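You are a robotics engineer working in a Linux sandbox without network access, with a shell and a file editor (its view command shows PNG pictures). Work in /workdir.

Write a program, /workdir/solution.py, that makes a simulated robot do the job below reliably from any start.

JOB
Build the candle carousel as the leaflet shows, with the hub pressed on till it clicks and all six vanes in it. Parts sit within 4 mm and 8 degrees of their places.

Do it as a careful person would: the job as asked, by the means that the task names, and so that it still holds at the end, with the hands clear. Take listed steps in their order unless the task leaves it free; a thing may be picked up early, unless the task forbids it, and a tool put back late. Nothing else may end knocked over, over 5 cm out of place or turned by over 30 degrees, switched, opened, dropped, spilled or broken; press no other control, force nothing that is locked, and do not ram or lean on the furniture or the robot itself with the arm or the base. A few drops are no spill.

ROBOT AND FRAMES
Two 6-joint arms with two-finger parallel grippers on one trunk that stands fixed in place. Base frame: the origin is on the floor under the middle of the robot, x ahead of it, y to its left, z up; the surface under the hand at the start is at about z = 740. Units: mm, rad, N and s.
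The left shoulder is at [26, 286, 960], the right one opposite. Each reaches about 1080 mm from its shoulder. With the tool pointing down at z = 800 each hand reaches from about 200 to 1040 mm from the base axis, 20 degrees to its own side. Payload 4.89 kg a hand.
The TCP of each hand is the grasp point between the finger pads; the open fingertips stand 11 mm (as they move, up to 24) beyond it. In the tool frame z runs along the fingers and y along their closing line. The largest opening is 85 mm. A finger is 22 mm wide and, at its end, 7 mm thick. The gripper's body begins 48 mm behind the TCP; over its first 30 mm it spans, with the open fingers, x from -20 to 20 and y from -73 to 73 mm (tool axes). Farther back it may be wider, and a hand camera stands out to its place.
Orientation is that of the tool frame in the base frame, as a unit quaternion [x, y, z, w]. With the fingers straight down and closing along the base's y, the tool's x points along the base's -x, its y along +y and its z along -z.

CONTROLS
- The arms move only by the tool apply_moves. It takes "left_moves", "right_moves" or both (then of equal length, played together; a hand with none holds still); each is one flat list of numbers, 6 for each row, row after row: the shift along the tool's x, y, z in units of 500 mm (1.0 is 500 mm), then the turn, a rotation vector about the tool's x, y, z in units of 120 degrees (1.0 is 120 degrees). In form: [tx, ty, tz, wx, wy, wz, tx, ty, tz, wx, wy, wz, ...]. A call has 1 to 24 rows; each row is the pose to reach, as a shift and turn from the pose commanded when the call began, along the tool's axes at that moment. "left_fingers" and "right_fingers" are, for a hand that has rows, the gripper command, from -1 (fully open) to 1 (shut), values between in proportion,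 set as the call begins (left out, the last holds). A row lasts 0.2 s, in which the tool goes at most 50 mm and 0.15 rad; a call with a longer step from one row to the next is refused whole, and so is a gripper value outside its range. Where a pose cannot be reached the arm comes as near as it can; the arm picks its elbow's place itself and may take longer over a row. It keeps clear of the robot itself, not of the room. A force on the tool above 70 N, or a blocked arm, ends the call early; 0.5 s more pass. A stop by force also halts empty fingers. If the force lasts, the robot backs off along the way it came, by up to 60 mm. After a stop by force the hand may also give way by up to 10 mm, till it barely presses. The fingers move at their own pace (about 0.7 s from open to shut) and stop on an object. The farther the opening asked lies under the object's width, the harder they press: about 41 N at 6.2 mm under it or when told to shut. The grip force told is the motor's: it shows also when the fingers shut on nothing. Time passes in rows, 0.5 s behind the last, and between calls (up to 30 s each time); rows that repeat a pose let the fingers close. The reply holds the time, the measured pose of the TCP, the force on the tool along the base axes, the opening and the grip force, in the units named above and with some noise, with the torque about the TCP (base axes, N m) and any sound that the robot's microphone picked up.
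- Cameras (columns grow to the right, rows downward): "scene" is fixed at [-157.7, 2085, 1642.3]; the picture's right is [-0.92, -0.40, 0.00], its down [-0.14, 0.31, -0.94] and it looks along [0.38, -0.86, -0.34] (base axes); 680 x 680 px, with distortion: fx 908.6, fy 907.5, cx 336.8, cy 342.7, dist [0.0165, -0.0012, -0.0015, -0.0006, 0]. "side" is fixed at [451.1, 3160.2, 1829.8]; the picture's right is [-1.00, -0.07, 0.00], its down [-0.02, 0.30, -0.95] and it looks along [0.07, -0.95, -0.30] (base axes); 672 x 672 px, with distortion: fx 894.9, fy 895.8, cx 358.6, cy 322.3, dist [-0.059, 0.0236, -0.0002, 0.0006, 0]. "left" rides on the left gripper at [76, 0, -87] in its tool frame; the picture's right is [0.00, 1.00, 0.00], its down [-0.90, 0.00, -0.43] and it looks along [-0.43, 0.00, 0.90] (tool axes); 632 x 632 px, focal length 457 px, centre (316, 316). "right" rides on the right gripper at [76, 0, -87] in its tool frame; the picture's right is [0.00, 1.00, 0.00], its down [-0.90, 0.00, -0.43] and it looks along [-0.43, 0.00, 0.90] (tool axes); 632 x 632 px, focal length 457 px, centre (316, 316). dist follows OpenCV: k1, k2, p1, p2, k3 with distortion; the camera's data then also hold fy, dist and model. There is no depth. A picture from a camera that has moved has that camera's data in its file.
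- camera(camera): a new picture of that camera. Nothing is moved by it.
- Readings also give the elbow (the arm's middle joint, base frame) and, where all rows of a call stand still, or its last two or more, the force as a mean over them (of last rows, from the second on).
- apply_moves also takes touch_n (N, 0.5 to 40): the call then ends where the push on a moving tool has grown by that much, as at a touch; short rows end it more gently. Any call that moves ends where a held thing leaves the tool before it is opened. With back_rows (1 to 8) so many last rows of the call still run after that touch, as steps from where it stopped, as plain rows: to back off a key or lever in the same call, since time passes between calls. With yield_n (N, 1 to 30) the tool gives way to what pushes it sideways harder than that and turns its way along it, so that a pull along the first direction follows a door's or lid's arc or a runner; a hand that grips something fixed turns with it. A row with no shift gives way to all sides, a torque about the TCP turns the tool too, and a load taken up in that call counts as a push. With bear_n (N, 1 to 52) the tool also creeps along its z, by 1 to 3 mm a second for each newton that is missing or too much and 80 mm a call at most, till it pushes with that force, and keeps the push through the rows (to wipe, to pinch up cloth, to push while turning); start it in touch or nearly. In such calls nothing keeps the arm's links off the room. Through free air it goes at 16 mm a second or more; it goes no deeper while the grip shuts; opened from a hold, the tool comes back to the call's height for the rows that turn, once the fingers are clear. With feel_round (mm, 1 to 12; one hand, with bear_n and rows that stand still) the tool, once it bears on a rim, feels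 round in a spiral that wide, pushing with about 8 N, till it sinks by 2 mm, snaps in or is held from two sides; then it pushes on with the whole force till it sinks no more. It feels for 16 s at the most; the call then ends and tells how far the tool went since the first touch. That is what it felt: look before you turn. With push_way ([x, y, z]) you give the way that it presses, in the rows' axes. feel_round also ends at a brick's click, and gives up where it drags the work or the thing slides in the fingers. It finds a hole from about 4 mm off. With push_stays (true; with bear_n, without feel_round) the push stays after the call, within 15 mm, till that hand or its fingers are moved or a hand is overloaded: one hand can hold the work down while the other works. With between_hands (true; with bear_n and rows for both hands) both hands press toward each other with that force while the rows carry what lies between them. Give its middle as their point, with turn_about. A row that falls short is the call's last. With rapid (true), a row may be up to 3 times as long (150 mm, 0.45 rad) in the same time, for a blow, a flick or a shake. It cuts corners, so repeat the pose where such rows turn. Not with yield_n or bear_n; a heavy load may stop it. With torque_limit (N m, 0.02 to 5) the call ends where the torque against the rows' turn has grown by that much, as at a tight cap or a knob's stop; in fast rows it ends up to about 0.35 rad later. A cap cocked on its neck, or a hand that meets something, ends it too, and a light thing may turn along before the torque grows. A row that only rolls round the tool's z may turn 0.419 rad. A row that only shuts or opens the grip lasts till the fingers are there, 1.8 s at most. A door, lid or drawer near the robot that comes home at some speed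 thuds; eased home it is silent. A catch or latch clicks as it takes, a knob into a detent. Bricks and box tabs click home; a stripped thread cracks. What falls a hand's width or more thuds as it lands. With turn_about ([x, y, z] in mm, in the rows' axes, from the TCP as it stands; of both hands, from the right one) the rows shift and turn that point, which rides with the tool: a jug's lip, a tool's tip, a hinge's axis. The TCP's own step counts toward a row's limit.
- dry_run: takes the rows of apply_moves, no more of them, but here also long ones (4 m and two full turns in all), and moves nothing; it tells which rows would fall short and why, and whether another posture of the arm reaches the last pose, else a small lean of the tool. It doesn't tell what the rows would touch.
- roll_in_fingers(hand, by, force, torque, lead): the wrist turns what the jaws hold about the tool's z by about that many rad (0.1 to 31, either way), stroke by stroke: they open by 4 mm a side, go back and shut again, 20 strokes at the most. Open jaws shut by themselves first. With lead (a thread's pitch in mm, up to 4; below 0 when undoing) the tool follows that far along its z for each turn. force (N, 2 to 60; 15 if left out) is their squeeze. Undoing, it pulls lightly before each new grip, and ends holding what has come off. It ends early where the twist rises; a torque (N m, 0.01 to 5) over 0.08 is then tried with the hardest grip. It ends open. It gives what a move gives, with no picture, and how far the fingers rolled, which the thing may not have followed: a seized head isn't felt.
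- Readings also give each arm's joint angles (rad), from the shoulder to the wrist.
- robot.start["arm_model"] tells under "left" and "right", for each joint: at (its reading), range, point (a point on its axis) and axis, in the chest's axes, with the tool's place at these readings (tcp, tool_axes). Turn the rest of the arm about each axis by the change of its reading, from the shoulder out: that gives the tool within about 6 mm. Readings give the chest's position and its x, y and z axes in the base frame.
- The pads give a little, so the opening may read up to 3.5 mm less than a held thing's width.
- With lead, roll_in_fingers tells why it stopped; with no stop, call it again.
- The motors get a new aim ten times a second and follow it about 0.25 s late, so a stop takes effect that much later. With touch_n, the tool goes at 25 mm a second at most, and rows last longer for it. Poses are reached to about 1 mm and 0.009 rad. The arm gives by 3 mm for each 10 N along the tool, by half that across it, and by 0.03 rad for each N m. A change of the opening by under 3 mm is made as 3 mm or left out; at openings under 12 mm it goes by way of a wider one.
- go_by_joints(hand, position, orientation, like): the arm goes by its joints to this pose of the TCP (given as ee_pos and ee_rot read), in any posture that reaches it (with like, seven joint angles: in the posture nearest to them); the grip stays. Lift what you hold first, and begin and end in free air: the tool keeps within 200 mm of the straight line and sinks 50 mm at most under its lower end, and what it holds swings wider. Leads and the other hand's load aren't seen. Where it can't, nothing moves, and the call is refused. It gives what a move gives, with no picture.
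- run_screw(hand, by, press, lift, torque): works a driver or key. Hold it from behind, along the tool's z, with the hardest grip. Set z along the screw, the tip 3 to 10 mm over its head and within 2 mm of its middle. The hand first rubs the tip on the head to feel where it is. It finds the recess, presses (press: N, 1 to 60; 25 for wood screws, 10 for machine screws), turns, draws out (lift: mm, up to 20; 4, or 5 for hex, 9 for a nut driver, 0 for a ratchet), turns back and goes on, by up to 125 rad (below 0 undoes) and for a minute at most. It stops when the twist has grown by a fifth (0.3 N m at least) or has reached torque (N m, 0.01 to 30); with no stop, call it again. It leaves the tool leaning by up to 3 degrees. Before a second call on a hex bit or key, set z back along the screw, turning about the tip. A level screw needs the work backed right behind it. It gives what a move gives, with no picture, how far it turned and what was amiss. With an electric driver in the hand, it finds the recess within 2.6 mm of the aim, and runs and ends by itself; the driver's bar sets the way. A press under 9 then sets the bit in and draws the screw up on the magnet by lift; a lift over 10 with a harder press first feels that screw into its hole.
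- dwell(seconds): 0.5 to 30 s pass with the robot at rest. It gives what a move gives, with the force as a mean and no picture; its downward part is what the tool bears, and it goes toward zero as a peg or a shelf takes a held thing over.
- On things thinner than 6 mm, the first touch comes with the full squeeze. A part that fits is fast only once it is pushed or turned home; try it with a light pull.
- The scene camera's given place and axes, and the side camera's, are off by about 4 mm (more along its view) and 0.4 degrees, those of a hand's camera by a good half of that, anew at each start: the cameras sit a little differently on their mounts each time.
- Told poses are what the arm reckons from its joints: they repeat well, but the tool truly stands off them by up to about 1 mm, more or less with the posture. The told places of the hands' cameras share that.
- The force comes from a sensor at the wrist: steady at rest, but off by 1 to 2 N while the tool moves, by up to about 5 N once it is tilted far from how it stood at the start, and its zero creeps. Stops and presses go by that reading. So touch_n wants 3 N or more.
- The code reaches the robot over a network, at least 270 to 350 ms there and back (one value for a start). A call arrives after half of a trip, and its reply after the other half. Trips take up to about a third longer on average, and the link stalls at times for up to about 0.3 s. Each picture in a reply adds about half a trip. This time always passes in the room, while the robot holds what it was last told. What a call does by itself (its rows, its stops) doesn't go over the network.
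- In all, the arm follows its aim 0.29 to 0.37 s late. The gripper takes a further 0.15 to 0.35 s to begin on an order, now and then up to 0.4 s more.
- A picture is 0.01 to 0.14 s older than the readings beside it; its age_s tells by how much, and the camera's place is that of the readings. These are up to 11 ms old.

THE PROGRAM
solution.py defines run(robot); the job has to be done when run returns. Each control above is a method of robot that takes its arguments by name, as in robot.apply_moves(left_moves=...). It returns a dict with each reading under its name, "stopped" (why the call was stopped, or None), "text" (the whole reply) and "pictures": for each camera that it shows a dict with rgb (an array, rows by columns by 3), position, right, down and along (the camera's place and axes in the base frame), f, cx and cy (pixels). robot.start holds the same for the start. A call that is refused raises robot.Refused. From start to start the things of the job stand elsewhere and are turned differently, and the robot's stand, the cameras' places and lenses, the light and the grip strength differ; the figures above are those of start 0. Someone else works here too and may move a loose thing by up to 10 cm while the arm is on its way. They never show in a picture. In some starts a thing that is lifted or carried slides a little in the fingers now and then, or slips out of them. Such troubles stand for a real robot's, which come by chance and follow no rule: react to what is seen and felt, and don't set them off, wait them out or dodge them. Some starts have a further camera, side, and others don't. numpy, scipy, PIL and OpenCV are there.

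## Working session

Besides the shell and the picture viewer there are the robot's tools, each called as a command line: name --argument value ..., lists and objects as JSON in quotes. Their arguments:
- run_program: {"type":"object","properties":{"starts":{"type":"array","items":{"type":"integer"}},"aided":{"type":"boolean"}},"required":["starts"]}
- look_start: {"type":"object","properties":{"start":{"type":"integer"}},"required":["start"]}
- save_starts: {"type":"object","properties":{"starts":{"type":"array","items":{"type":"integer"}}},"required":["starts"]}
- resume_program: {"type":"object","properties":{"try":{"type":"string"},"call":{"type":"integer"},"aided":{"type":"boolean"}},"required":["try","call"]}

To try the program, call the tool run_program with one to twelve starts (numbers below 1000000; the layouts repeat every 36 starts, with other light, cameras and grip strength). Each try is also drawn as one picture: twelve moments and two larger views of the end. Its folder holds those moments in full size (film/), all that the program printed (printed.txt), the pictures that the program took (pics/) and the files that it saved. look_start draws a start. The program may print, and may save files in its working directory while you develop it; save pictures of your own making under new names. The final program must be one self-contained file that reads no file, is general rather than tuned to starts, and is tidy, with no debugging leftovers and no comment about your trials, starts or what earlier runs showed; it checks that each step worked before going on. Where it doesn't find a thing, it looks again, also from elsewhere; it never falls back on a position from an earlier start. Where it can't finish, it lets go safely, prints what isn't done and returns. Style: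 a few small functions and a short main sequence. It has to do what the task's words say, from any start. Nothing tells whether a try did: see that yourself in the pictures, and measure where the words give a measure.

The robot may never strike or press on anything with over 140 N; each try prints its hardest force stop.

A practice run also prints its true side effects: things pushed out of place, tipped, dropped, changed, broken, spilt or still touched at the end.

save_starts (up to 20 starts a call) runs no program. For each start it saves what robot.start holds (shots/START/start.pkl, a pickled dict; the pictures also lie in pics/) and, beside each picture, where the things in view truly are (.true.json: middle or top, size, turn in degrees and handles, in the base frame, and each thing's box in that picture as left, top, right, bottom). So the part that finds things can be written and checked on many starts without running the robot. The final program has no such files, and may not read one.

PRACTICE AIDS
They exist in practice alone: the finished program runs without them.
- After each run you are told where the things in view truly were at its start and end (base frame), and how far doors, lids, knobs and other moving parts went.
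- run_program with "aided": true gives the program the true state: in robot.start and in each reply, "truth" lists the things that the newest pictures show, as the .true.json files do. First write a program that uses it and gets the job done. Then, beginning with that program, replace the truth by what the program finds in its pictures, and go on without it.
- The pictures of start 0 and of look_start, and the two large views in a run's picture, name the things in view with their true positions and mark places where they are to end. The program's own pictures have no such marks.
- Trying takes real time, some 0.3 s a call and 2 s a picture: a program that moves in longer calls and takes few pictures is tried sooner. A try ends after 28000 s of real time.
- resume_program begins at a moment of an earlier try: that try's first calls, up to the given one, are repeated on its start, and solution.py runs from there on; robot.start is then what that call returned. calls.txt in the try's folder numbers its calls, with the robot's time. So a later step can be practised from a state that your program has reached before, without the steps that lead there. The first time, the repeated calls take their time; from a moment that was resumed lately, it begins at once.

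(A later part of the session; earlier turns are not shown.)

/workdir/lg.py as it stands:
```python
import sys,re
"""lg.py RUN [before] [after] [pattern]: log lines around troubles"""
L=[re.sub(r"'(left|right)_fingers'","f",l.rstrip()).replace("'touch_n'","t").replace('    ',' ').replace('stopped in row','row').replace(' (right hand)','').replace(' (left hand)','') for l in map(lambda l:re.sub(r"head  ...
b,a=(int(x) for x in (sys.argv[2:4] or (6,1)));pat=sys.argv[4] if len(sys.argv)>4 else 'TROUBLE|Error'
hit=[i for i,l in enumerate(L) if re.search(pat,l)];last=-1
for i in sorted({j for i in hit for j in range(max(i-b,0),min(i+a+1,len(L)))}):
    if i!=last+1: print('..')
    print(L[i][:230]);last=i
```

run_program --starts '[100,101,102,103,104,105,106,107,108,109,110,127]'

```text
start 100: the program ran to its end; ended at 491 s after 243 calls; force stops 0; side effects: none; picture: runs/021_start100/film.png
truly, at the start (base frame, mm): carousel base middle [772.0, 37.0, 762.0], turned -97.0 degrees; carousel turntable middle [530.0, 10.0, 827.0], turned -169.0 degrees; wooden tree middle [590.0, -401.0, 772.0], turned 98.0 degrees; wooden tree middle [496.0, -273.0, 772.0], turned 107.0 degrees; wooden snowman middle [882.0, -236.0, 772.0], turned 29.0 degrees; turned post middle [740.0, -152.0, 819.0], turned -103.0 degrees; red candle middle [686.0, -140.0, 780.0], turned -103.0 degrees; turned post middle [728.0, -206.0, 819.0], turned -103.0 degrees; red candle middle [674.0, -193.0, 780.0], turned -103.0 degrees; turned post middle [716.0, -259.0, 819.0], turned -103.0 degrees; red candle middle [662.0, -247.0, 780.0], turned -103.0 degrees; turned post middle [704.0, -313.0, 819.0], turned -103.0 degrees; red candle middle [650.0, -301.0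, 780.0], turned -103.0 degrees; cross yoke middle [748.0, 323.0, 746.0], turned -45.0 degrees; fan vane middle [739.0, 536.0, 751.0], turned 54.0 degrees; fan vane middle [605.0, 454.0, 765.0], turned 1.0 degrees
truly, at the end (base frame, mm): carousel base middle [772.0, 37.0, 762.0], turned -97.0 degrees; carousel turntable middle [772.0, 37.0, 843.0], turned -158.0 degrees; wooden tree middle [967.0, -13.0, 751.0], turned 125.0 degrees; wooden tree middle [759.0, 70.0, 816.0], turned 73.0 degrees; wooden snowman middle [807.0, 33.0, 817.0], turned 20.0 degrees; turned post middle [740.0, -152.0, 819.0], turned -103.0 degrees; red candle middle [686.0, -140.0, 780.0], turned -103.0 degrees; turned post middle [728.0, -206.0, 819.0], turned -103.0 degrees; red candle middle [674.0, -193.0, 780.0], turned -103.0 degrees; turned post middle [716.0, -259.0, 819.0], turned -103.0 degrees; red candle middle [662.0, -247.0, 780.0], turned -103.0 degrees; turned post middle [704.0, -313.0, 819.0], turned -101.0 degrees; red candle middle [650.0, -301.0, 780.0], turned -103.0 degrees; cross yoke middle [748.0, 323.0, 746.0], turned -45.0 degrees; fan vane middle [739.0, 536.0, 751.0], turned 54.0 degrees; fan vane middle [605.0, 454.0, 765.0], turned 1.0 degrees
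Trying again: the tree slipped out of the fingers
Trying again: the tree slipped out of the fingers
Trying again: no way was found to fetch a tree
Trying again: no way was found to fetch a tree
Trying again: no way was found to fetch a tree
Trying again: no way was found to fetch a tree
Trying again: no way was found to fetch a tree
Trying again: no way was found to fetch a tree
Trying again: no way was found to fetch a tree
Not in place: tree, candle, candle, candle, candle, post, post, post, post, yoke, hub, vane, vane, vane, vane, vane, vane
done 3 real 1613

start 101: the program ran to its end; ended at 844 s after 422 calls; force stops 0; side effects: none; picture: runs/021_start101/film.png
truly, at the start (base frame, mm): carousel base middle [758.0, -72.0, 762.0], turned 177.0 degrees; carousel turntable middle [527.0, -308.0, 835.0], turned -87.0 degrees; wooden tree middle [585.0, -133.0, 772.0], turned -154.0 degrees; wooden tree middle [766.0, -517.0, 772.0], turned 20.0 degrees; wooden snowman middle [601.0, -420.0, 772.0], turned 3.0 degrees; turned post middle [800.0, -260.0, 819.0], turned -114.0 degrees; red candle middle [748.0, -237.0, 780.0], turned -114.0 degrees; turned post middle [778.0, -310.0, 819.0], turned -114.0 degrees; red candle middle [726.0, -288.0, 780.0], turned -114.0 degrees; turned post middle [756.0, -360.0, 819.0], turned -114.0 degrees; red candle middle [704.0, -338.0, 780.0], turned -114.0 degrees; turned post middle [733.0, -411.0, 819.0], turned -114.0 degrees; red candle middle [682.0, -388.0, 780.0], turned -114.0 degrees; cross yoke middle [743.0, 194.0, 746.0], turned -55.0 degrees; fan vane middle [610.0, 314.0, 765.0], turned -6.0 degrees; fan vane middle [552.0, 450.0, 751.0], turned 147.0 degrees
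truly, at the end (base frame, mm): carousel base middle [758.0, -72.0, 762.0], turned 177.0 degrees; carousel turntable middle [759.0, -72.0, 843.0], turned -48.0 degrees; wooden tree middle [751.0, -38.0, 816.0], turned -171.0 degrees; wooden tree middle [793.0, -83.0, 816.0], turned -10.0 degrees; wooden snowman middle [732.0, -96.0, 817.0], turned -46.0 degrees; turned post middle [818.0, -19.0, 825.0], turned -97.0 degrees; red candle middle [679.0, -69.0, 804.0], turned -33.0 degrees; turned post middle [704.0, -12.0, 825.0], turned -79.0 degrees; red candle middle [754.0, -153.0, 804.0], turned -62.0 degrees; turned post middle [811.0, -132.0, 825.0], turned -93.0 degrees; red candle middle [762.0, 8.0, 804.0], turned 178.0 degrees; turned post middle [699.0, -126.0, 825.0], turned -59.0 degrees; red candle middle [838.0, -76.0, 804.0], turned -108.0 degrees; cross yoke middle [758.0, -72.0, 889.0], turned 42.0 degrees; fan vane middle [610.0, 314.0, 765.0], turned -6.0 degrees; fan vane middle [552.0, 450.0, 751.0], turned 147.0 degrees
Trying again: the turntable slipped out of the fingers
Trying again: the snowman slipped out of the fingers
Trying again: the snowman has to be moved into the open first
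/workdir/wrap.py:29: UserWarning: Gimbal lock detected. Setting third angle to zero since it is not possible to uniquely determine all angles.
  if after: after(r,x,*a,**k)
Trying again: the post slipped out of the fingers
Trying again: the yoke slipped out of the fingers
done 14 real 2745

start 102: the program ran to its end; ended at 967 s after 475 calls; force stops 0; side effects: none; picture: runs/021_start102/film.png
truly, at the start (base frame, mm): carousel base middle [778.0, -67.0, 762.0], turned -90.0 degrees; carousel turntable middle [601.0, -263.0, 820.0], turned 50.0 degrees; wooden tree middle [718.0, -468.0, 772.0], turned 111.0 degrees; wooden tree middle [741.0, -402.0, 772.0], turned -62.0 degrees; wooden snowman middle [979.0, -391.0, 772.0], turned -31.0 degrees; turned post middle [871.0, -252.0, 819.0], turned -85.0 degrees; red candle middle [815.0, -256.0, 780.0], turned -85.0 degrees; turned post middle [876.0, -306.0, 819.0], turned -85.0 degrees; red candle middle [820.0, -311.0, 780.0], turned -85.0 degrees; turned post middle [881.0, -361.0, 819.0], turned -85.0 degrees; red candle middle [825.0, -366.0, 780.0], turned -85.0 degrees; turned post middle [885.0, -416.0, 819.0], turned -85.0 degrees; red candle middle [830.0, -421.0, 780.0], turned -85.0 degrees; cross yoke middle [845.0, 180.0, 746.0], turned -45.0 degrees; fan vane middle [663.0, 381.0, 764.0], turned 130.0 degrees; fan vane middle [798.0, 411.0, 751.0], turned 125.0 degrees
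truly, at the end (base frame, mm): carousel base middle [778.0, -67.0, 762.0], turned -90.0 degrees; carousel turntable middle [778.0, -66.0, 843.0], turned 90.0 degrees; wooden tree middle [761.0, -97.0, 816.0], turned 15.0 degrees; wooden tree middle [760.0, -35.0, 816.0], turned -89.0 degrees; wooden snowman middle [814.0, -66.0, 817.0], turned 78.0 degrees; turned post middle [721.0, -123.0, 825.0], turned -76.0 degrees; red candle middle [698.0, -66.0, 804.0], turned -32.0 degrees; turned post middle [722.0, -10.0, 825.0], turned -73.0 degrees; red candle middle [778.0, -147.0, 804.0], turned -61.0 degrees; turned post middle [834.0, -123.0, 825.0], turned -61.0 degrees; red candle middle [779.0, 13.0, 804.0], turned -149.0 degrees; turned post middle [835.0, -10.0, 825.0], turned -61.0 degrees; cross yoke middle [778.0, -66.0, 889.0], turned -45.0 degrees; fan vane middle [663.0, 381.0, 764.0], turned 130.0 degrees; fan vane middle [798.0, 411.0, 751.0], turned 125.0 degrees; fan vane middle [682.0, 272.0, 765.0], turned -5.0 degrees
Trying again: the tree slipped out of the fingers
Trying again: the tree has to be moved into the open first
/workdir/wrap.py:29: UserWarning: Gimbal lock detected. Setting third angle to zero since it is not possible to uniquely determine all angles.
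  if after: after(r,x,*a,**k)
Trying again: the tree slipped out of the fingers
Trying again: the tree has to be moved into the open first
Trying again: the tree slipped out of the fingers
Trying again: the tree has to be moved into the open first
Trying again: the hub slipped out of the fingers
done 14 real 3034

start 103: the program ran to its end; ended at 628 s after 322 calls; force stops 0; side effects: none; picture: runs/021_start103/film.png
truly, at the start (base frame, mm): carousel base middle [728.0, -48.0, 762.0], turned 9.0 degrees; carousel turntable middle [505.0, -143.0, 827.0], turned 167.0 degrees; wooden tree middle [665.0, -275.0, 772.0], turned -63.0 degrees; wooden tree middle [618.0, -404.0, 772.0], turned -82.0 degrees; wooden snowman middle [799.0, -470.0, 772.0], turned 150.0 degrees; turned post middle [800.0, -216.0, 819.0], turned -94.0 degrees; red candle middle [744.0, -212.0, 780.0], turned -94.0 degrees; turned post middle [796.0, -271.0, 819.0], turned -94.0 degrees; red candle middle [741.0, -267.0, 780.0], turned -94.0 degrees; turned post middle [793.0, -325.0, 819.0], turned -94.0 degrees; red candle middle [737.0, -322.0, 780.0], turned -94.0 degrees; turned post middle [789.0, -380.0, 819.0], turned -94.0 degrees; red candle middle [733.0, -377.0, 780.0], turned -94.0 degrees; cross yoke middle [750.0, 210.0, 746.0], turned -35.0 degrees; fan vane middle [509.0, 491.0, 751.0], turned 102.0 degrees; fan vane middle [557.0, 346.0, 765.0], turned -1.0 degrees
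truly, at the end (base frame, mm): carousel base middle [728.0, -48.0, 762.0], turned 9.0 degrees; carousel turntable middle [728.0, -49.0, 843.0], turned 145.0 degrees; wooden tree middle [693.0, -46.0, 816.0], turned -20.0 degrees; wooden tree middle [743.0, -81.0, 816.0], turned 18.0 degrees; wooden snowman middle [749.0, -20.0, 817.0], turned -155.0 degrees; turned post middle [681.0, -113.0, 825.0], turned -92.0 degrees; red candle middle [649.0, -61.0, 804.0], turned -21.0 degrees; turned post middle [663.0, -1.0, 825.0], turned -67.0 degrees; red candle middle [741.0, -128.0, 804.0], turned -37.0 degrees; turned post middle [793.0, -95.0, 825.0], turned -82.0 degrees; red candle middle [715.0, 31.0, 804.0], turned -102.0 degrees; turned post middle [774.0, 16.0, 825.0], turned -66.0 degrees; red candle middle [807.0, -35.0, 804.0], turned 25.0 degrees; cross yoke middle [728.0, -49.0, 889.0], turned -36.0 degrees; fan vane middle [556.0, 254.0, 765.0], turned -1.0 degrees; fan vane middle [508.0, 14.0, 751.0], turned -125.0 degrees
Trying again: the turntable slipped out of the fingers
Trying again: the candle slipped out of the fingers
done 14 real 2198

start 104: the program ran to its end; ended at 761 s after 390 calls; force stops 0; side effects: none; picture: runs/021_start104/film.png
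truly, at the start (base frame, mm): carousel base middle [700.0, -8.0, 762.0], turned -180.0 degrees; carousel turntable middle [488.0, 17.0, 827.0], turned 63.0 degrees; wooden tree middle [581.0, -317.0, 772.0], turned -118.0 degrees; wooden tree middle [677.0, -426.0, 772.0], turned -130.0 degrees; wooden snowman middle [474.0, -315.0, 772.0], turned 48.0 degrees; turned post middle [735.0, -172.0, 819.0], turned -90.0 degrees; red candle middle [679.0, -172.0, 780.0], turned -90.0 degrees; turned post middle [735.0, -227.0, 819.0], turned -90.0 degrees; red candle middle [679.0, -227.0, 780.0], turned -90.0 degrees; turned post middle [735.0, -282.0, 819.0], turned -90.0 degrees; red candle middle [679.0, -282.0, 780.0], turned -90.0 degrees; turned post middle [735.0, -337.0, 819.0], turned -90.0 degrees; red candle middle [679.0, -337.0, 780.0], turned -90.0 degrees; cross yoke middle [692.0, 230.0, 746.0], turned -86.0 degrees; fan vane middle [650.0, 583.0, 751.0], turned 61.0 degrees; fan vane middle [532.0, 539.0, 751.0], turned 13.0 degrees
truly, at the end (base frame, mm): carousel base middle [700.0, -8.0, 762.0], turned -180.0 degrees; carousel turntable middle [700.0, -8.0, 843.0], turned 46.0 degrees; wooden tree middle [709.0, 26.0, 816.0], turned 152.0 degrees; wooden tree middle [726.0, -33.0, 816.0], turned 7.0 degrees; wooden snowman middle [666.0, -18.0, 817.0], turned -179.0 degrees; turned post middle [643.0, -65.0, 825.0], turned -91.0 degrees; red candle middle [620.0, -8.0, 804.0], turned -77.0 degrees; turned post middle [643.0, 49.0, 825.0], turned -150.0 degrees; red candle middle [700.0, -88.0, 804.0], turned -72.0 degrees; turned post middle [757.0, -64.0, 825.0], turned -76.0 degrees; red candle middle [700.0, 72.0, 804.0], turned -134.0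 degrees; turned post middle [756.0, 49.0, 825.0], turned -46.0 degrees; red candle middle [779.0, -8.0, 804.0], turned -106.0 degrees; cross yoke middle [700.0, -8.0, 889.0], turned -134.0 degrees; fan vane middle [650.0, 583.0, 751.0], turned 61.0 degrees; fan vane middle [532.0, 539.0, 751.0], turned 13.0 degrees
Trying again: the snowman slipped out of the fingers
Trying again: the snowman has to be moved into the open first
/workdir/wrap.py:29: UserWarning: Gimbal lock detected. Setting third angle to zero since it is not possible to uniquely determine all angles.
  if after: after(r,x,*a,**k)
Trying again: the post slipped out of the fingers
done 14 real 2480

start 105: the program ran to its end; ended at 676 s after 353 calls; force stops 0; side effects: none; picture: runs/021_start105/film.png
truly, at the start (base frame, mm): carousel base middle [706.0, -146.0, 762.0], turned -96.0 degrees; carousel turntable middle [572.0, -336.0, 835.0], turned -92.0 degrees; wooden tree middle [869.0, -322.0, 772.0], turned 148.0 degrees; wooden tree middle [569.0, -511.0, 772.0], turned 113.0 degrees; wooden snowman middle [506.0, -201.0, 772.0], turned 152.0 degrees; turned post middle [775.0, -345.0, 819.0], turned -99.0 degrees; red candle middle [720.0, -336.0, 780.0], turned -99.0 degrees; turned post middle [766.0, -400.0, 819.0], turned -99.0 degrees; red candle middle [711.0, -391.0, 780.0], turned -99.0 degrees; turned post middle [758.0, -454.0, 819.0], turned -99.0 degrees; red candle middle [702.0, -445.0, 780.0], turned -99.0 degrees; turned post middle [749.0, -508.0, 819.0], turned -99.0 degrees; red candle middle [694.0, -499.0, 780.0], turned -99.0 degrees; cross yoke middle [769.0, 115.0, 746.0], turned -70.0 degrees; fan vane middle [576.0, 296.0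, 765.0], turned 0.0 degrees; fan vane middle [470.0, 289.0, 751.0], turned -105.0 degrees
truly, at the end (base frame, mm): carousel base middle [706.0, -146.0, 762.0], turned -96.0 degrees; carousel turntable middle [706.0, -146.0, 843.0], turned -82.0 degrees; wooden tree middle [728.0, -174.0, 816.0], turned -38.0 degrees; wooden tree middle [671.0, -150.0, 816.0], turned 152.0 degrees; wooden snowman middle [719.0, -112.0, 817.0], turned -168.0 degrees; turned post middle [643.0, -196.0, 825.0], turned -84.0 degrees; red candle middle [626.0, -137.0, 804.0], turned -37.0 degrees; turned post middle [656.0, -84.0, 825.0], turned -69.0 degrees; red candle middle [697.0, -226.0, 804.0], turned -81.0 degrees; turned post middle [756.0, -209.0, 825.0], turned -65.0 degrees; red candle middle [715.0, -66.0, 804.0], turned -154.0 degrees; turned post middle [769.0, -96.0, 825.0], turned -67.0 degrees; cross yoke middle [706.0, -146.0, 889.0], turned -51.0 degrees; fan vane middle [576.0, 296.0, 765.0], turned 0.0 degrees; fan vane middle [470.0, 289.0, 751.0], turned -105.0 degrees; fan vane middle [560.0, 363.0, 751.0], turned 156.0 degrees
Trying again: the candle slipped out of the fingers
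Trying again: the hub slipped out of the fingers
done 14 real 2301

start 106: the program ran to its end; ended at 621 s after 336 calls; force stops 0; side effects: none; picture: runs/021_start106/film.png
truly, at the start (base frame, mm): carousel base middle [772.0, -61.0, 762.0], turned -88.0 degrees; carousel turntable middle [544.0, -402.0, 820.0], turned -80.0 degrees; wooden tree middle [627.0, -555.0, 772.0], turned 147.0 degrees; wooden tree middle [698.0, -255.0, 772.0], turned -8.0 degrees; wooden snowman middle [673.0, -495.0, 772.0], turned -151.0 degrees; turned post middle [836.0, -255.0, 819.0], turned -93.0 degrees; red candle middle [780.0, -252.0, 780.0], turned -93.0 degrees; turned post middle [834.0, -310.0, 819.0], turned -93.0 degrees; red candle middle [778.0, -307.0, 780.0], turned -93.0 degrees; turned post middle [831.0, -364.0, 819.0], turned -93.0 degrees; red candle middle [775.0, -362.0, 780.0], turned -93.0 degrees; turned post middle [828.0, -419.0, 819.0], turned -93.0 degrees; red candle middle [772.0, -417.0, 780.0], turned -93.0 degrees; cross yoke middle [816.0, 193.0, 746.0], turned 108.0 degrees; fan vane middle [619.0, 345.0, 765.0], turned 0.0 degrees; fan vane middle [619.0, 299.0, 765.0], turned 0.0 degrees
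truly, at the end (base frame, mm): carousel base middle [772.0, -61.0, 762.0], turned -88.0 degrees; carousel turntable middle [772.0, -60.0, 843.0], turned 46.0 degrees; wooden tree middle [737.0, -70.0, 816.0], turned -168.0 degrees; wooden tree middle [797.0, -85.0, 816.0], turned 101.0 degrees; wooden snowman middle [781.0, -26.0, 816.0], turned -42.0 degrees; turned post middle [717.0, -119.0, 826.0], turned -91.0 degrees; red candle middle [692.0, -63.0, 804.0], turned -28.0 degrees; turned post middle [713.0, -6.0, 825.0], turned -74.0 degrees; red candle middle [774.0, -141.0, 804.0], turned -73.0 degrees; turned post middle [830.0, -116.0, 825.0], turned -74.0 degrees; red candle middle [769.0, 19.0, 804.0], turned -133.0 degrees; turned post middle [826.0, -2.0, 825.0], turned -59.0 degrees; red candle middle [851.0, -58.0, 804.0], turned -103.0 degrees; cross yoke middle [771.0, -61.0, 889.0], turned 47.0 degrees; fan vane middle [619.0, 345.0, 765.0], turned 0.0 degrees; fan vane middle [619.0, 299.0, 765.0], turned 0.0 degrees
Trying again: the post slipped out of the fingers
Trying again: the yoke slipped out of the fingers
done 14 real 2100

start 107: the program ran to its end; ended at 887 s after 455 calls; force stops 0; side effects: none; picture: runs/021_start107/film.png
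truly, at the start (base frame, mm): carousel base middle [700.0, 85.0, 762.0], turned -88.0 degrees; carousel turntable middle [620.0, -141.0, 820.0], turned 38.0 degrees; wooden tree middle [557.0, -321.0, 772.0], turned 32.0 degrees; wooden tree middle [661.0, -288.0, 772.0], turned -172.0 degrees; wooden snowman middle [969.0, -252.0, 772.0], turned 85.0 degrees; turned post middle [776.0, -131.0, 819.0], turned -90.0 degrees; red candle middle [720.0, -131.0, 780.0], turned -90.0 degrees; turned post middle [776.0, -186.0, 819.0], turned -90.0 degrees; red candle middle [720.0, -186.0, 780.0], turned -90.0 degrees; turned post middle [776.0, -241.0, 819.0], turned -90.0 degrees; red candle middle [720.0, -241.0, 780.0], turned -90.0 degrees; turned post middle [776.0, -296.0, 819.0], turned -90.0 degrees; red candle middle [720.0, -296.0, 780.0], turned -90.0 degrees; cross yoke middle [784.0, 344.0, 746.0], turned -58.0 degrees; fan vane middle [600.0, 622.0, 751.0], turned 8.0 degrees; fan vane middle [581.0, 431.0, 765.0], turned -4.0 degrees
truly, at the end (base frame, mm): carousel base middle [700.0, 85.0, 762.0], turned -87.0 degrees; carousel turntable middle [700.0, 85.0, 843.0], turned 92.0 degrees; wooden tree middle [681.0, 115.0, 816.0], turned 36.0 degrees; wooden tree middle [683.0, 54.0, 816.0], turned -150.0 degrees; wooden snowman middle [736.0, 86.0, 817.0], turned -122.0 degrees; turned post middle [758.0, 30.0, 825.0], turned -58.0 degrees; red candle middle [620.0, 81.0, 804.0], turned -59.0 degrees; turned post middle [641.0, 139.0, 825.0], turned -60.0 degrees; red candle middle [704.0, 5.0, 804.0], turned -28.0 degrees; turned post middle [646.0, 25.0, 825.0], turned 29.0 degrees; red candle middle [696.0, 165.0, 804.0], turned -102.0 degrees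; turned post middle [753.0, 144.0, 825.0], turned -61.0 degrees; red candle middle [779.0, 88.0, 804.0], turned -99.0 degrees; cross yoke middle [699.0, 85.0, 889.0], turned -132.0 degrees; fan vane middle [600.0, 622.0, 751.0], turned 8.0 degrees; fan vane middle [581.0, 431.0, 765.0], turned -4.0 degrees
Trying again: the tree slipped out of the fingers
Trying again: the tree has to be moved into the open first
/workdir/wrap.py:29: UserWarning: Gimbal lock detected. Setting third angle to zero since it is not possible to uniquely determine all angles.
  if after: after(r,x,*a,**k)
Trying again: the post slipped out of the fingers
Trying again: the post has to be moved into the open first
done 14 real 2926

start 108: the program ran to its end; ended at 743 s after 379 calls; force stops 0; side effects: none; picture: runs/021_start108/film.png
truly, at the start (base frame, mm): carousel base middle [753.0, 7.0, 762.0], turned -106.0 degrees; carousel turntable middle [553.0, -218.0, 820.0], turned -154.0 degrees; wooden tree middle [582.0, -64.0, 772.0], turned -87.0 degrees; wooden tree middle [737.0, -420.0, 772.0], turned 161.0 degrees; wooden snowman middle [882.0, -416.0, 772.0], turned -96.0 degrees; turned post middle [899.0, -189.0, 819.0], turned -117.0 degrees; red candle middle [849.0, -163.0, 780.0], turned -117.0 degrees; turned post middle [873.0, -238.0, 819.0], turned -117.0 degrees; red candle middle [824.0, -212.0, 780.0], turned -117.0 degrees; turned post middle [848.0, -287.0, 819.0], turned -117.0 degrees; red candle middle [799.0, -261.0, 780.0], turned -117.0 degrees; turned post middle [823.0, -335.0, 819.0], turned -117.0 degrees; red candle middle [773.0, -310.0, 780.0], turned -117.0 degrees; cross yoke middle [776.0, 308.0, 746.0], turned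 -58.0 degrees; fan vane middle [527.0, 515.0, 751.0], turned -104.0 degrees; fan vane middle [618.0, 360.0, 765.0], turned 1.0 degrees
truly, at the end (base frame, mm): carousel base middle [753.0, 7.0, 762.0], turned -106.0 degrees; carousel turntable middle [753.0, 7.0, 843.0], turned -164.0 degrees; wooden tree middle [744.0, 41.0, 816.0], turned -118.0 degrees; wooden tree middle [729.0, -18.0, 816.0], turned -138.0 degrees; wooden snowman middle [788.0, -2.0, 817.0], turned -79.0 degrees; turned post middle [683.0, -33.0, 825.0], turned -99.0 degrees; red candle middle [676.0, 29.0, 804.0], turned -1.0 degrees; turned post middle [793.0, -62.0, 825.0], turned -121.0 degrees; red candle middle [731.0, -70.0, 804.0], turned 82.0 degrees; turned post middle [714.0, 77.0, 825.0], turned -89.0 degrees; red candle middle [830.0, -15.0, 804.0], turned -2.0 degrees; turned post middle [822.0, 47.0, 825.0], turned -93.0 degrees; red candle middle [774.0, 84.0, 804.0], turned -106.0 degrees; cross yoke middle [753.0, 7.0, 889.0], turned -61.0 degrees; fan vane middle [527.0, 515.0, 751.0], turned -104.0 degrees; fan vane middle [618.0, 360.0, 765.0], turned 1.0 degrees
Trying again: the turntable slipped out of the fingers
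Trying again: the candle slipped out of the fingers
Trying again: the candle has to be moved into the open first
/workdir/wrap.py:29: UserWarning: Gimbal lock detected. Setting third angle to zero since it is not possible to uniquely determine all angles.
  if after: after(r,x,*a,**k)
Trying again: the yoke slipped out of the fingers
done 14 real 2511

start 109: the program ran to its end; ended at 764 s after 388 calls; force stops 0; side effects: none; picture: runs/021_start109/film.png
truly, at the start (base frame, mm): carousel base middle [817.0, -23.0, 762.0], turned 169.0 degrees; carousel turntable middle [717.0, -259.0, 820.0], turned 95.0 degrees; wooden tree middle [834.0, -195.0, 772.0], turned -61.0 degrees; wooden tree middle [693.0, -369.0, 772.0], turned 75.0 degrees; wooden snowman middle [674.0, -425.0, 772.0], turned 30.0 degrees; turned post middle [890.0, -292.0, 819.0], turned -95.0 degrees; red candle middle [834.0, -287.0, 780.0], turned -95.0 degrees; turned post middle [885.0, -347.0, 819.0], turned -95.0 degrees; red candle middle [829.0, -342.0, 780.0], turned -95.0 degrees; turned post middle [879.0, -402.0, 819.0], turned -95.0 degrees; red candle middle [824.0, -396.0, 780.0], turned -95.0 degrees; turned post middle [874.0, -456.0, 819.0], turned -95.0 degrees; red candle middle [818.0, -451.0, 780.0], turned -95.0 degrees; cross yoke middle [838.0, 265.0, 746.0], turned -2.0 degrees; fan vane middle [669.0, 345.0, 765.0], turned 0.0 degrees; fan vane middle [687.0, 475.0, 751.0], turned 53.0 degrees
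truly, at the end (base frame, mm): carousel base middle [817.0, -23.0, 762.0], turned 169.0 degrees; carousel turntable middle [817.0, -23.0, 843.0], turned 122.0 degrees; wooden tree middle [848.0, -4.0, 816.0], turned -133.0 degrees; wooden tree middle [819.0, -58.0, 816.0], turned 169.0 degrees; wooden snowman middle [786.0, -6.0, 817.0], turned 112.0 degrees; turned post middle [751.0, -67.0, 826.0], turned -73.0 degrees; red candle middle [738.0, -8.0, 804.0], turned -25.0 degrees; turned post middle [772.0, 43.0, 825.0], turned -71.0 degrees; red candle middle [802.0, -102.0, 804.0], turned -57.0 degrees; turned post middle [862.0, -89.0, 826.0], turned -87.0 degrees; red candle middle [832.0, 56.0, 804.0], turned -115.0 degrees; turned post middle [883.0, 22.0, 825.0], turned -58.0 degrees; red candle middle [896.0, -38.0, 804.0], turned -10.0 degrees; cross yoke middle [817.0, -22.0, 889.0], turned -56.0 degrees; fan vane middle [669.0, 345.0, 765.0], turned 0.0 degrees; fan vane middle [687.0, 475.0, 751.0], turned 53.0 degrees
Trying again: the snowman slipped out of the fingers
Trying again: the snowman has to be moved into the open first
/workdir/wrap.py:29: UserWarning: Gimbal lock detected. Setting third angle to zero since it is not possible to uniquely determine all angles.
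  if after: after(r,x,*a,**k)
Trying again: the hub slipped out of the fingers
done 14 real 2533

start 110: the program ran to its end; ended at 629 s after 331 calls; force stops 0; side effects: none; picture: runs/021_start110/film.png
truly, at the start (base frame, mm): carousel base middle [751.0, 22.0, 762.0], turned -89.0 degrees; carousel turntable middle [625.0, -228.0, 835.0], turned 118.0 degrees; wooden tree middle [690.0, -455.0, 772.0], turned 9.0 degrees; wooden tree middle [683.0, -352.0, 772.0], turned 1.0 degrees; wooden snowman middle [581.0, -105.0, 772.0], turned 0.0 degrees; turned post middle [903.0, -157.0, 819.0], turned -101.0 degrees; red candle middle [848.0, -147.0, 780.0], turned -101.0 degrees; turned post middle [893.0, -211.0, 819.0], turned -101.0 degrees; red candle middle [838.0, -201.0, 780.0], turned -101.0 degrees; turned post middle [883.0, -265.0, 819.0], turned -101.0 degrees; red candle middle [828.0, -255.0, 780.0], turned -101.0 degrees; turned post middle [872.0, -319.0, 819.0], turned -101.0 degrees; red candle middle [817.0, -309.0, 780.0], turned -101.0 degrees; cross yoke middle [773.0, 283.0, 746.0], turned -72.0 degrees; fan vane middle [636.0, 432.0, 765.0], turned -3.0 degrees; fan vane middle [634.0, 386.0, 765.0], turned -3.0 degrees
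truly, at the end (base frame, mm): carousel base middle [751.0, 22.0, 762.0], turned -89.0 degrees; carousel turntable middle [751.0, 22.0, 843.0], turned 151.0 degrees; wooden tree middle [716.0, 22.0, 816.0], turned 28.0 degrees; wooden tree middle [770.0, -8.0, 816.0], turned 94.0 degrees; wooden snowman middle [769.0, 54.0, 817.0], turned 64.0 degrees; turned post middle [695.0, -35.0, 825.0], turned -93.0 degrees; red candle middle [831.0, 23.0, 804.0], turned -15.0 degrees; turned post middle [694.0, 79.0, 825.0], turned -76.0 degrees; red candle middle [751.0, -58.0, 804.0], turned -76.0 degrees; turned post middle [808.0, -34.0, 825.0], turned -81.0 degrees; red candle middle [750.0, 102.0, 804.0], turned -120.0 degrees; turned post middle [807.0, 79.0, 825.0], turned -76.0 degrees; red candle middle [671.0, 21.0, 804.0], turned -104.0 degrees; cross yoke middle [751.0, 23.0, 889.0], turned -134.0 degrees; fan vane middle [636.0, 432.0, 765.0], turned -3.0 degrees; fan vane middle [634.0, 386.0, 765.0], turned -3.0 degrees
Trying again: the candle slipped out of the fingers
Trying again: the post slipped out of the fingers
done 14 real 2135

start 127: the program ran to its end; ended at 769 s after 393 calls; force stops 0; side effects: none; picture: runs/021_start127/film.png
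truly, at the start (base frame, mm): carousel base middle [800.0, 40.0, 762.0], turned -90.0 degrees; carousel turntable middle [681.0, -469.0, 827.0], turned -101.0 degrees; wooden tree middle [615.0, -265.0, 772.0], turned 14.0 degrees; wooden tree middle [948.0, -188.0, 772.0], turned 97.0 degrees; wooden snowman middle [950.0, -84.0, 772.0], turned -143.0 degrees; turned post middle [865.0, -194.0, 819.0], turned -89.0 degrees; red candle middle [809.0, -194.0, 780.0], turned -89.0 degrees; turned post middle [866.0, -249.0, 819.0], turned -89.0 degrees; red candle middle [810.0, -249.0, 780.0], turned -89.0 degrees; turned post middle [866.0, -304.0, 819.0], turned -89.0 degrees; red candle middle [810.0, -304.0, 780.0], turned -89.0 degrees; turned post middle [867.0, -359.0, 819.0], turned -89.0 degrees; red candle middle [811.0, -359.0, 780.0], turned -89.0 degrees; cross yoke middle [845.0, 280.0, 746.0], turned -45.0 degrees; fan vane middle [666.0, 499.0, 751.0], turned 14.0 degrees; fan vane middle [695.0, 366.0, 765.0], turned -6.0 degrees
truly, at the end (base frame, mm): carousel base middle [800.0, 40.0, 762.0], turned -90.0 degrees; carousel turntable middle [800.0, 40.0, 843.0], turned -58.0 degrees; wooden tree middle [832.0, 24.0, 816.0], turned 135.0 degrees; wooden tree middle [771.0, 22.0, 816.0], turned -103.0 degrees; wooden snowman middle [799.0, 76.0, 817.0], turned 162.0 degrees; turned post middle [743.0, -17.0, 825.0], turned -78.0 degrees; red candle middle [720.0, 40.0, 804.0], turned -14.0 degrees; turned post middle [743.0, 96.0, 825.0], turned -62.0 degrees; red candle middle [800.0, -40.0, 804.0], turned -76.0 degrees; turned post middle [856.0, -16.0, 825.0], turned -61.0 degrees; red candle middle [800.0, 120.0, 804.0], turned -135.0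 degrees; turned post middle [857.0, 96.0, 825.0], turned -46.0 degrees; cross yoke middle [800.0, 40.0, 889.0], turned -45.0 degrees; fan vane middle [691.0, 320.0, 765.0], turned -6.0 degrees; fan vane middle [627.0, 48.0, 751.0], turned -21.0 degrees; fan vane middle [682.0, 229.0, 765.0], turned -6.0 degrees
Trying again: the tree slipped out of the fingers
Trying again: the tree has to be moved into the open first
/workdir/wrap.py:29: UserWarning: Gimbal lock detected. Setting third angle to zero since it is not possible to uniquely determine all angles.
  if after: after(r,x,*a,**k)
Trying again: the tree slipped out of the fingers
done 14 real 2617
```

```bash
cd /workdir; for s in 100 102; do echo == $s; python3 lg.py 021_start$s 9 0 'TROUBLE the tree' | grep -v -E " err |dwell" | sed 's/; the commanded.*//' | cut -c1-190 | head -48; done; grep found runs/021_start100/log.txt | sed -n 2,4p | cut -c1-150
```

```text
== 100
..
[58 139s] mv r 1 {f: 1.0} (584.2 -399.7 788.6) F(-0.4 -0.3 -0.1) gap 24.8
[59 141s] mv r 3  (584.3 -399.6 849.0) F(-1.0 -0.2 -0.7) gap 24.8
[60 141s]   fit#22 tree 0.75  d (0.4 0.6 -1.4 0.0 0.3 -0.1) at (588.8 -400.8 801.0 0.2 1.3 0.7)
[60 141s] == TEST DROP tree (588.8 -400.8 801.0 0.2 1.3 0.7)
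[61 144s] mv r 1 {f: 0.3} (584.3 -399.6 848.9) F(-1.1 -0.2 -0.6) gap 30.4
[62 146s] mv r 1 {f: 1.0} (584.3 -399.6 848.9) F(-1.0 0.0 -0.7) gap 0.0
[62 146s] TROUBLE the tree slipped out of the fingers
..
[85 190s] mv r 3 {t: 5} (539.9 -356.4 767.6) F(-1.6 -0.7 -0.9) gap 37.6
[86 192s] mv r 1 {f: 1.0} (539.5 -356.4 768.6) F(-1.6 -0.9 1.5) gap 21.9
[87 194s] mv r 3  (540.0 -356.5 827.5) F(-1.8 -0.5 -1.4) gap 20.7
[88 194s]   fit#24 tree 0.57  d (1.2 0.4 3.8 -0.2 1.3 0.1) at (576.5 -389.6 817.3 179.2 77.4 -42.5)
[89 199s] mv r 24  (688.6 -209.7 1038.4) F(-1.5 -1.2 -1.8) gap 0.0 STOP heard: thud, thud | row 16: the held thing left the tool
[90 201s] TROUBLE the tree slipped out of the fingers
== 102
..
[74 168s] mv r 1 {f: 1.0} (712.1 -465.7 788.8) F(-0.3 -0.1 -0.9) gap 24.8
[75 169s] mv r 4  (711.9 -465.5 849.1) F(-0.4 0.2 -1.8) gap 24.8
[76 169s]   fit#32 tree 0.77  d (0.6 0.4 -1.1 -0.1 0.8 -0.1) at (716.1 -467.0 801.2 0.3 1.4 -1.7)
[77 172s] mv r 2  (712.3 -465.7 923.8) F(-0.2 -0.1 -1.9) gap 24.8
[77 172s] == TEST DROP tree (716.6 -466.6 875.8 0.3 1.3 -1.7)
[78 174s] mv r 1 {f: 0.3} (712.5 -465.6 924.0) F(-0.3 -0.2 -1.5) gap 30.0  heard: thud
[79 176s] mv r 1 {f: 1.0} (712.5 -465.6 924.0) F(0.0 -0.4 -1.6) gap 0.0
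[79 176s] TROUBLE the tree slipped out of the fingers
..
[101 217s]   fit#33 tree 0.77  d (-1.1 1.3 0.7 -0.1 -0.3 0.1) at (736.7 -476.3 759.0 -175.7 78.5 157.7)
[102 221s] mv r 3 {t: 5} (754.6 -483.3 774.4) F(-0.8 -0.5 1.3) gap 39.7
[103 223s] mv r 1 {f: 1.0} (754.6 -483.4 774.6) F(-0.8 -0.6 1.8) gap 26.9
[104 225s] mv r 3  (754.0 -483.0 833.7) F(-0.7 -0.1 0.7) gap 26.9
[105 225s]   fit#34 tree 0.67  d (0.8 0.8 0.8 -0.3 -0.1 0.8) at (736.7 -474.3 818.2 -175.8 78.8 156.5)
[105 225s] TROUBLE the tree has to be moved into the open first
..
[170 335s]   fit#63 tree 0.46  d (0.0 0.0 0.0 0.0 0.3 0.0) at (761.1 -97.4 792.2 0.0 0.5 30.9)
[170 335s]   fit#64 turntable 0.58  d (0.2 -0.2 0.2 0.1 -0.0 0.2) at (778.6 -65.5 755.4 0.1 -0.0 -119.1)
[171 337s] mv r 5 {t: 5} (746.9 -101.6 833.3) F(-2.6 -2.3 -2.8) gap 25.2 STOP row 4: touch
[172 339s] mv r 3  (747.0 -101.4 857.4) F(-2.1 -2.6 -4.1) gap 25.2
[173 339s]   fit#65 tree 0.48  d (0.0 -0.1 0.0 0.0 -0.2 -0.0) at (761.4 -97.5 814.8 -0.1 0.2 30.9)
[174 343s] mv r 18  (755.7 -96.7 1020.0) F(-1.9 -2.6 -2.7) gap 0.0 STOP heard: thud | row 8: the held thing left the tool
[175 345s] TROUBLE the tree slipped out of the fingers
..
[197 410s]   fit#66 tree 0.81  d (1.5 -0.7 0.5 0.0 1.3 -0.2) at (892.3 26.3 759.0 -172.7 78.1 2.3)
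[198 414s] mv r 3 {t: 5} (873.7 27.7 774.5) F(-0.5 -0.6 -1.7) gap 39.9
[199 415s] mv r 1 {f: 1.0} (873.7 27.7 774.7) F(-0.7 -0.6 -1.4) gap 26.9
[200 417s] mv r 4  (873.6 27.8 834.7) F(-1.2 -0.7 -2.3) gap 26.9
[201 417s]   fit#67 tree 0.71  d (0.5 0.7 0.5 -0.3 -0.4 0.6) at (892.3 25.1 819.6 -172.2 78.4 1.8)
[201 417s] TROUBLE the tree has to be moved into the open first
[202 417s]   fit#68 tree 0.71  d (0.0 0.0 0.0 -0.1 -0.0 0.0) at (892.3 25.1 819.4 -172.5 78.5 1.4)
[202 417s] plan tree (660.0 -428.1 754.0 90.0 90.0 0.0) 1.2s right w24 (-14 0 47 180 45 180) cost 8.5; right w24 (-14 0 47 180 45 180) cost 2.1;
[203 427s] mv r 24  (807.7 -302.8 972.6) F(-0.2 -0.1 -1.0) gap 26.9
[204 431s] mv r 21  (655.4 -444.1 931.9) F(-1.0 -0.5 -1.0) gap 0.0 STOP heard: thud, thud | row 18: the held thing left the tool
[205 433s] TROUBLE the tree slipped out of the fingers
..
[228 497s]   fit#69 tree 0.64  d (0.1 0.9 0.7 -0.6 -0.5 0.3) at (645.2 -193.4 759.2 -173.8 78.2 130.7)
[229 501s] mv r 3 {t: 5} (658.9 -211.5 771.3) F(-1.5 -1.1 1.3) gap 40.3
[230 503s] mv r 1 {f: 1.0} (658.9 -211.5 771.5) F(-1.1 -1.4 1.5) gap 27.5
[231 505s] mv r 4  (658.8 -211.4 830.7) F(-1.1 -1.1 0.2) gap 27.5
[232 505s]   fit#70 tree 0.66  d (-1.0 0.6 1.8 -0.4 -1.3 0.4) at (645.8 -193.0 816.5 -173.1 79.3 130.9)
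[232 505s] TROUBLE the tree has to be moved into the open first
[81 171s] found 25 done 2 [('tree', '(575 -387 759 179 78 -42)', 0.7)] [] (1.3 1.1 1.0 -0.8 -4.4 4.2) (-0.6 0.8 -0.6 0.8 -1.0 -2.4)
[109 227s] found 25 done 2 [('tree', '(945 -34 758 -175 78 -132)', 0.63)] [] (1.3 1.1 1.0 -0.8 -4.4 4.2) (-0.6 0.8 -0.6 0.8 -1.0 -2.4)
[127 268s] TROUBLE no way was found to fetch a tree
```

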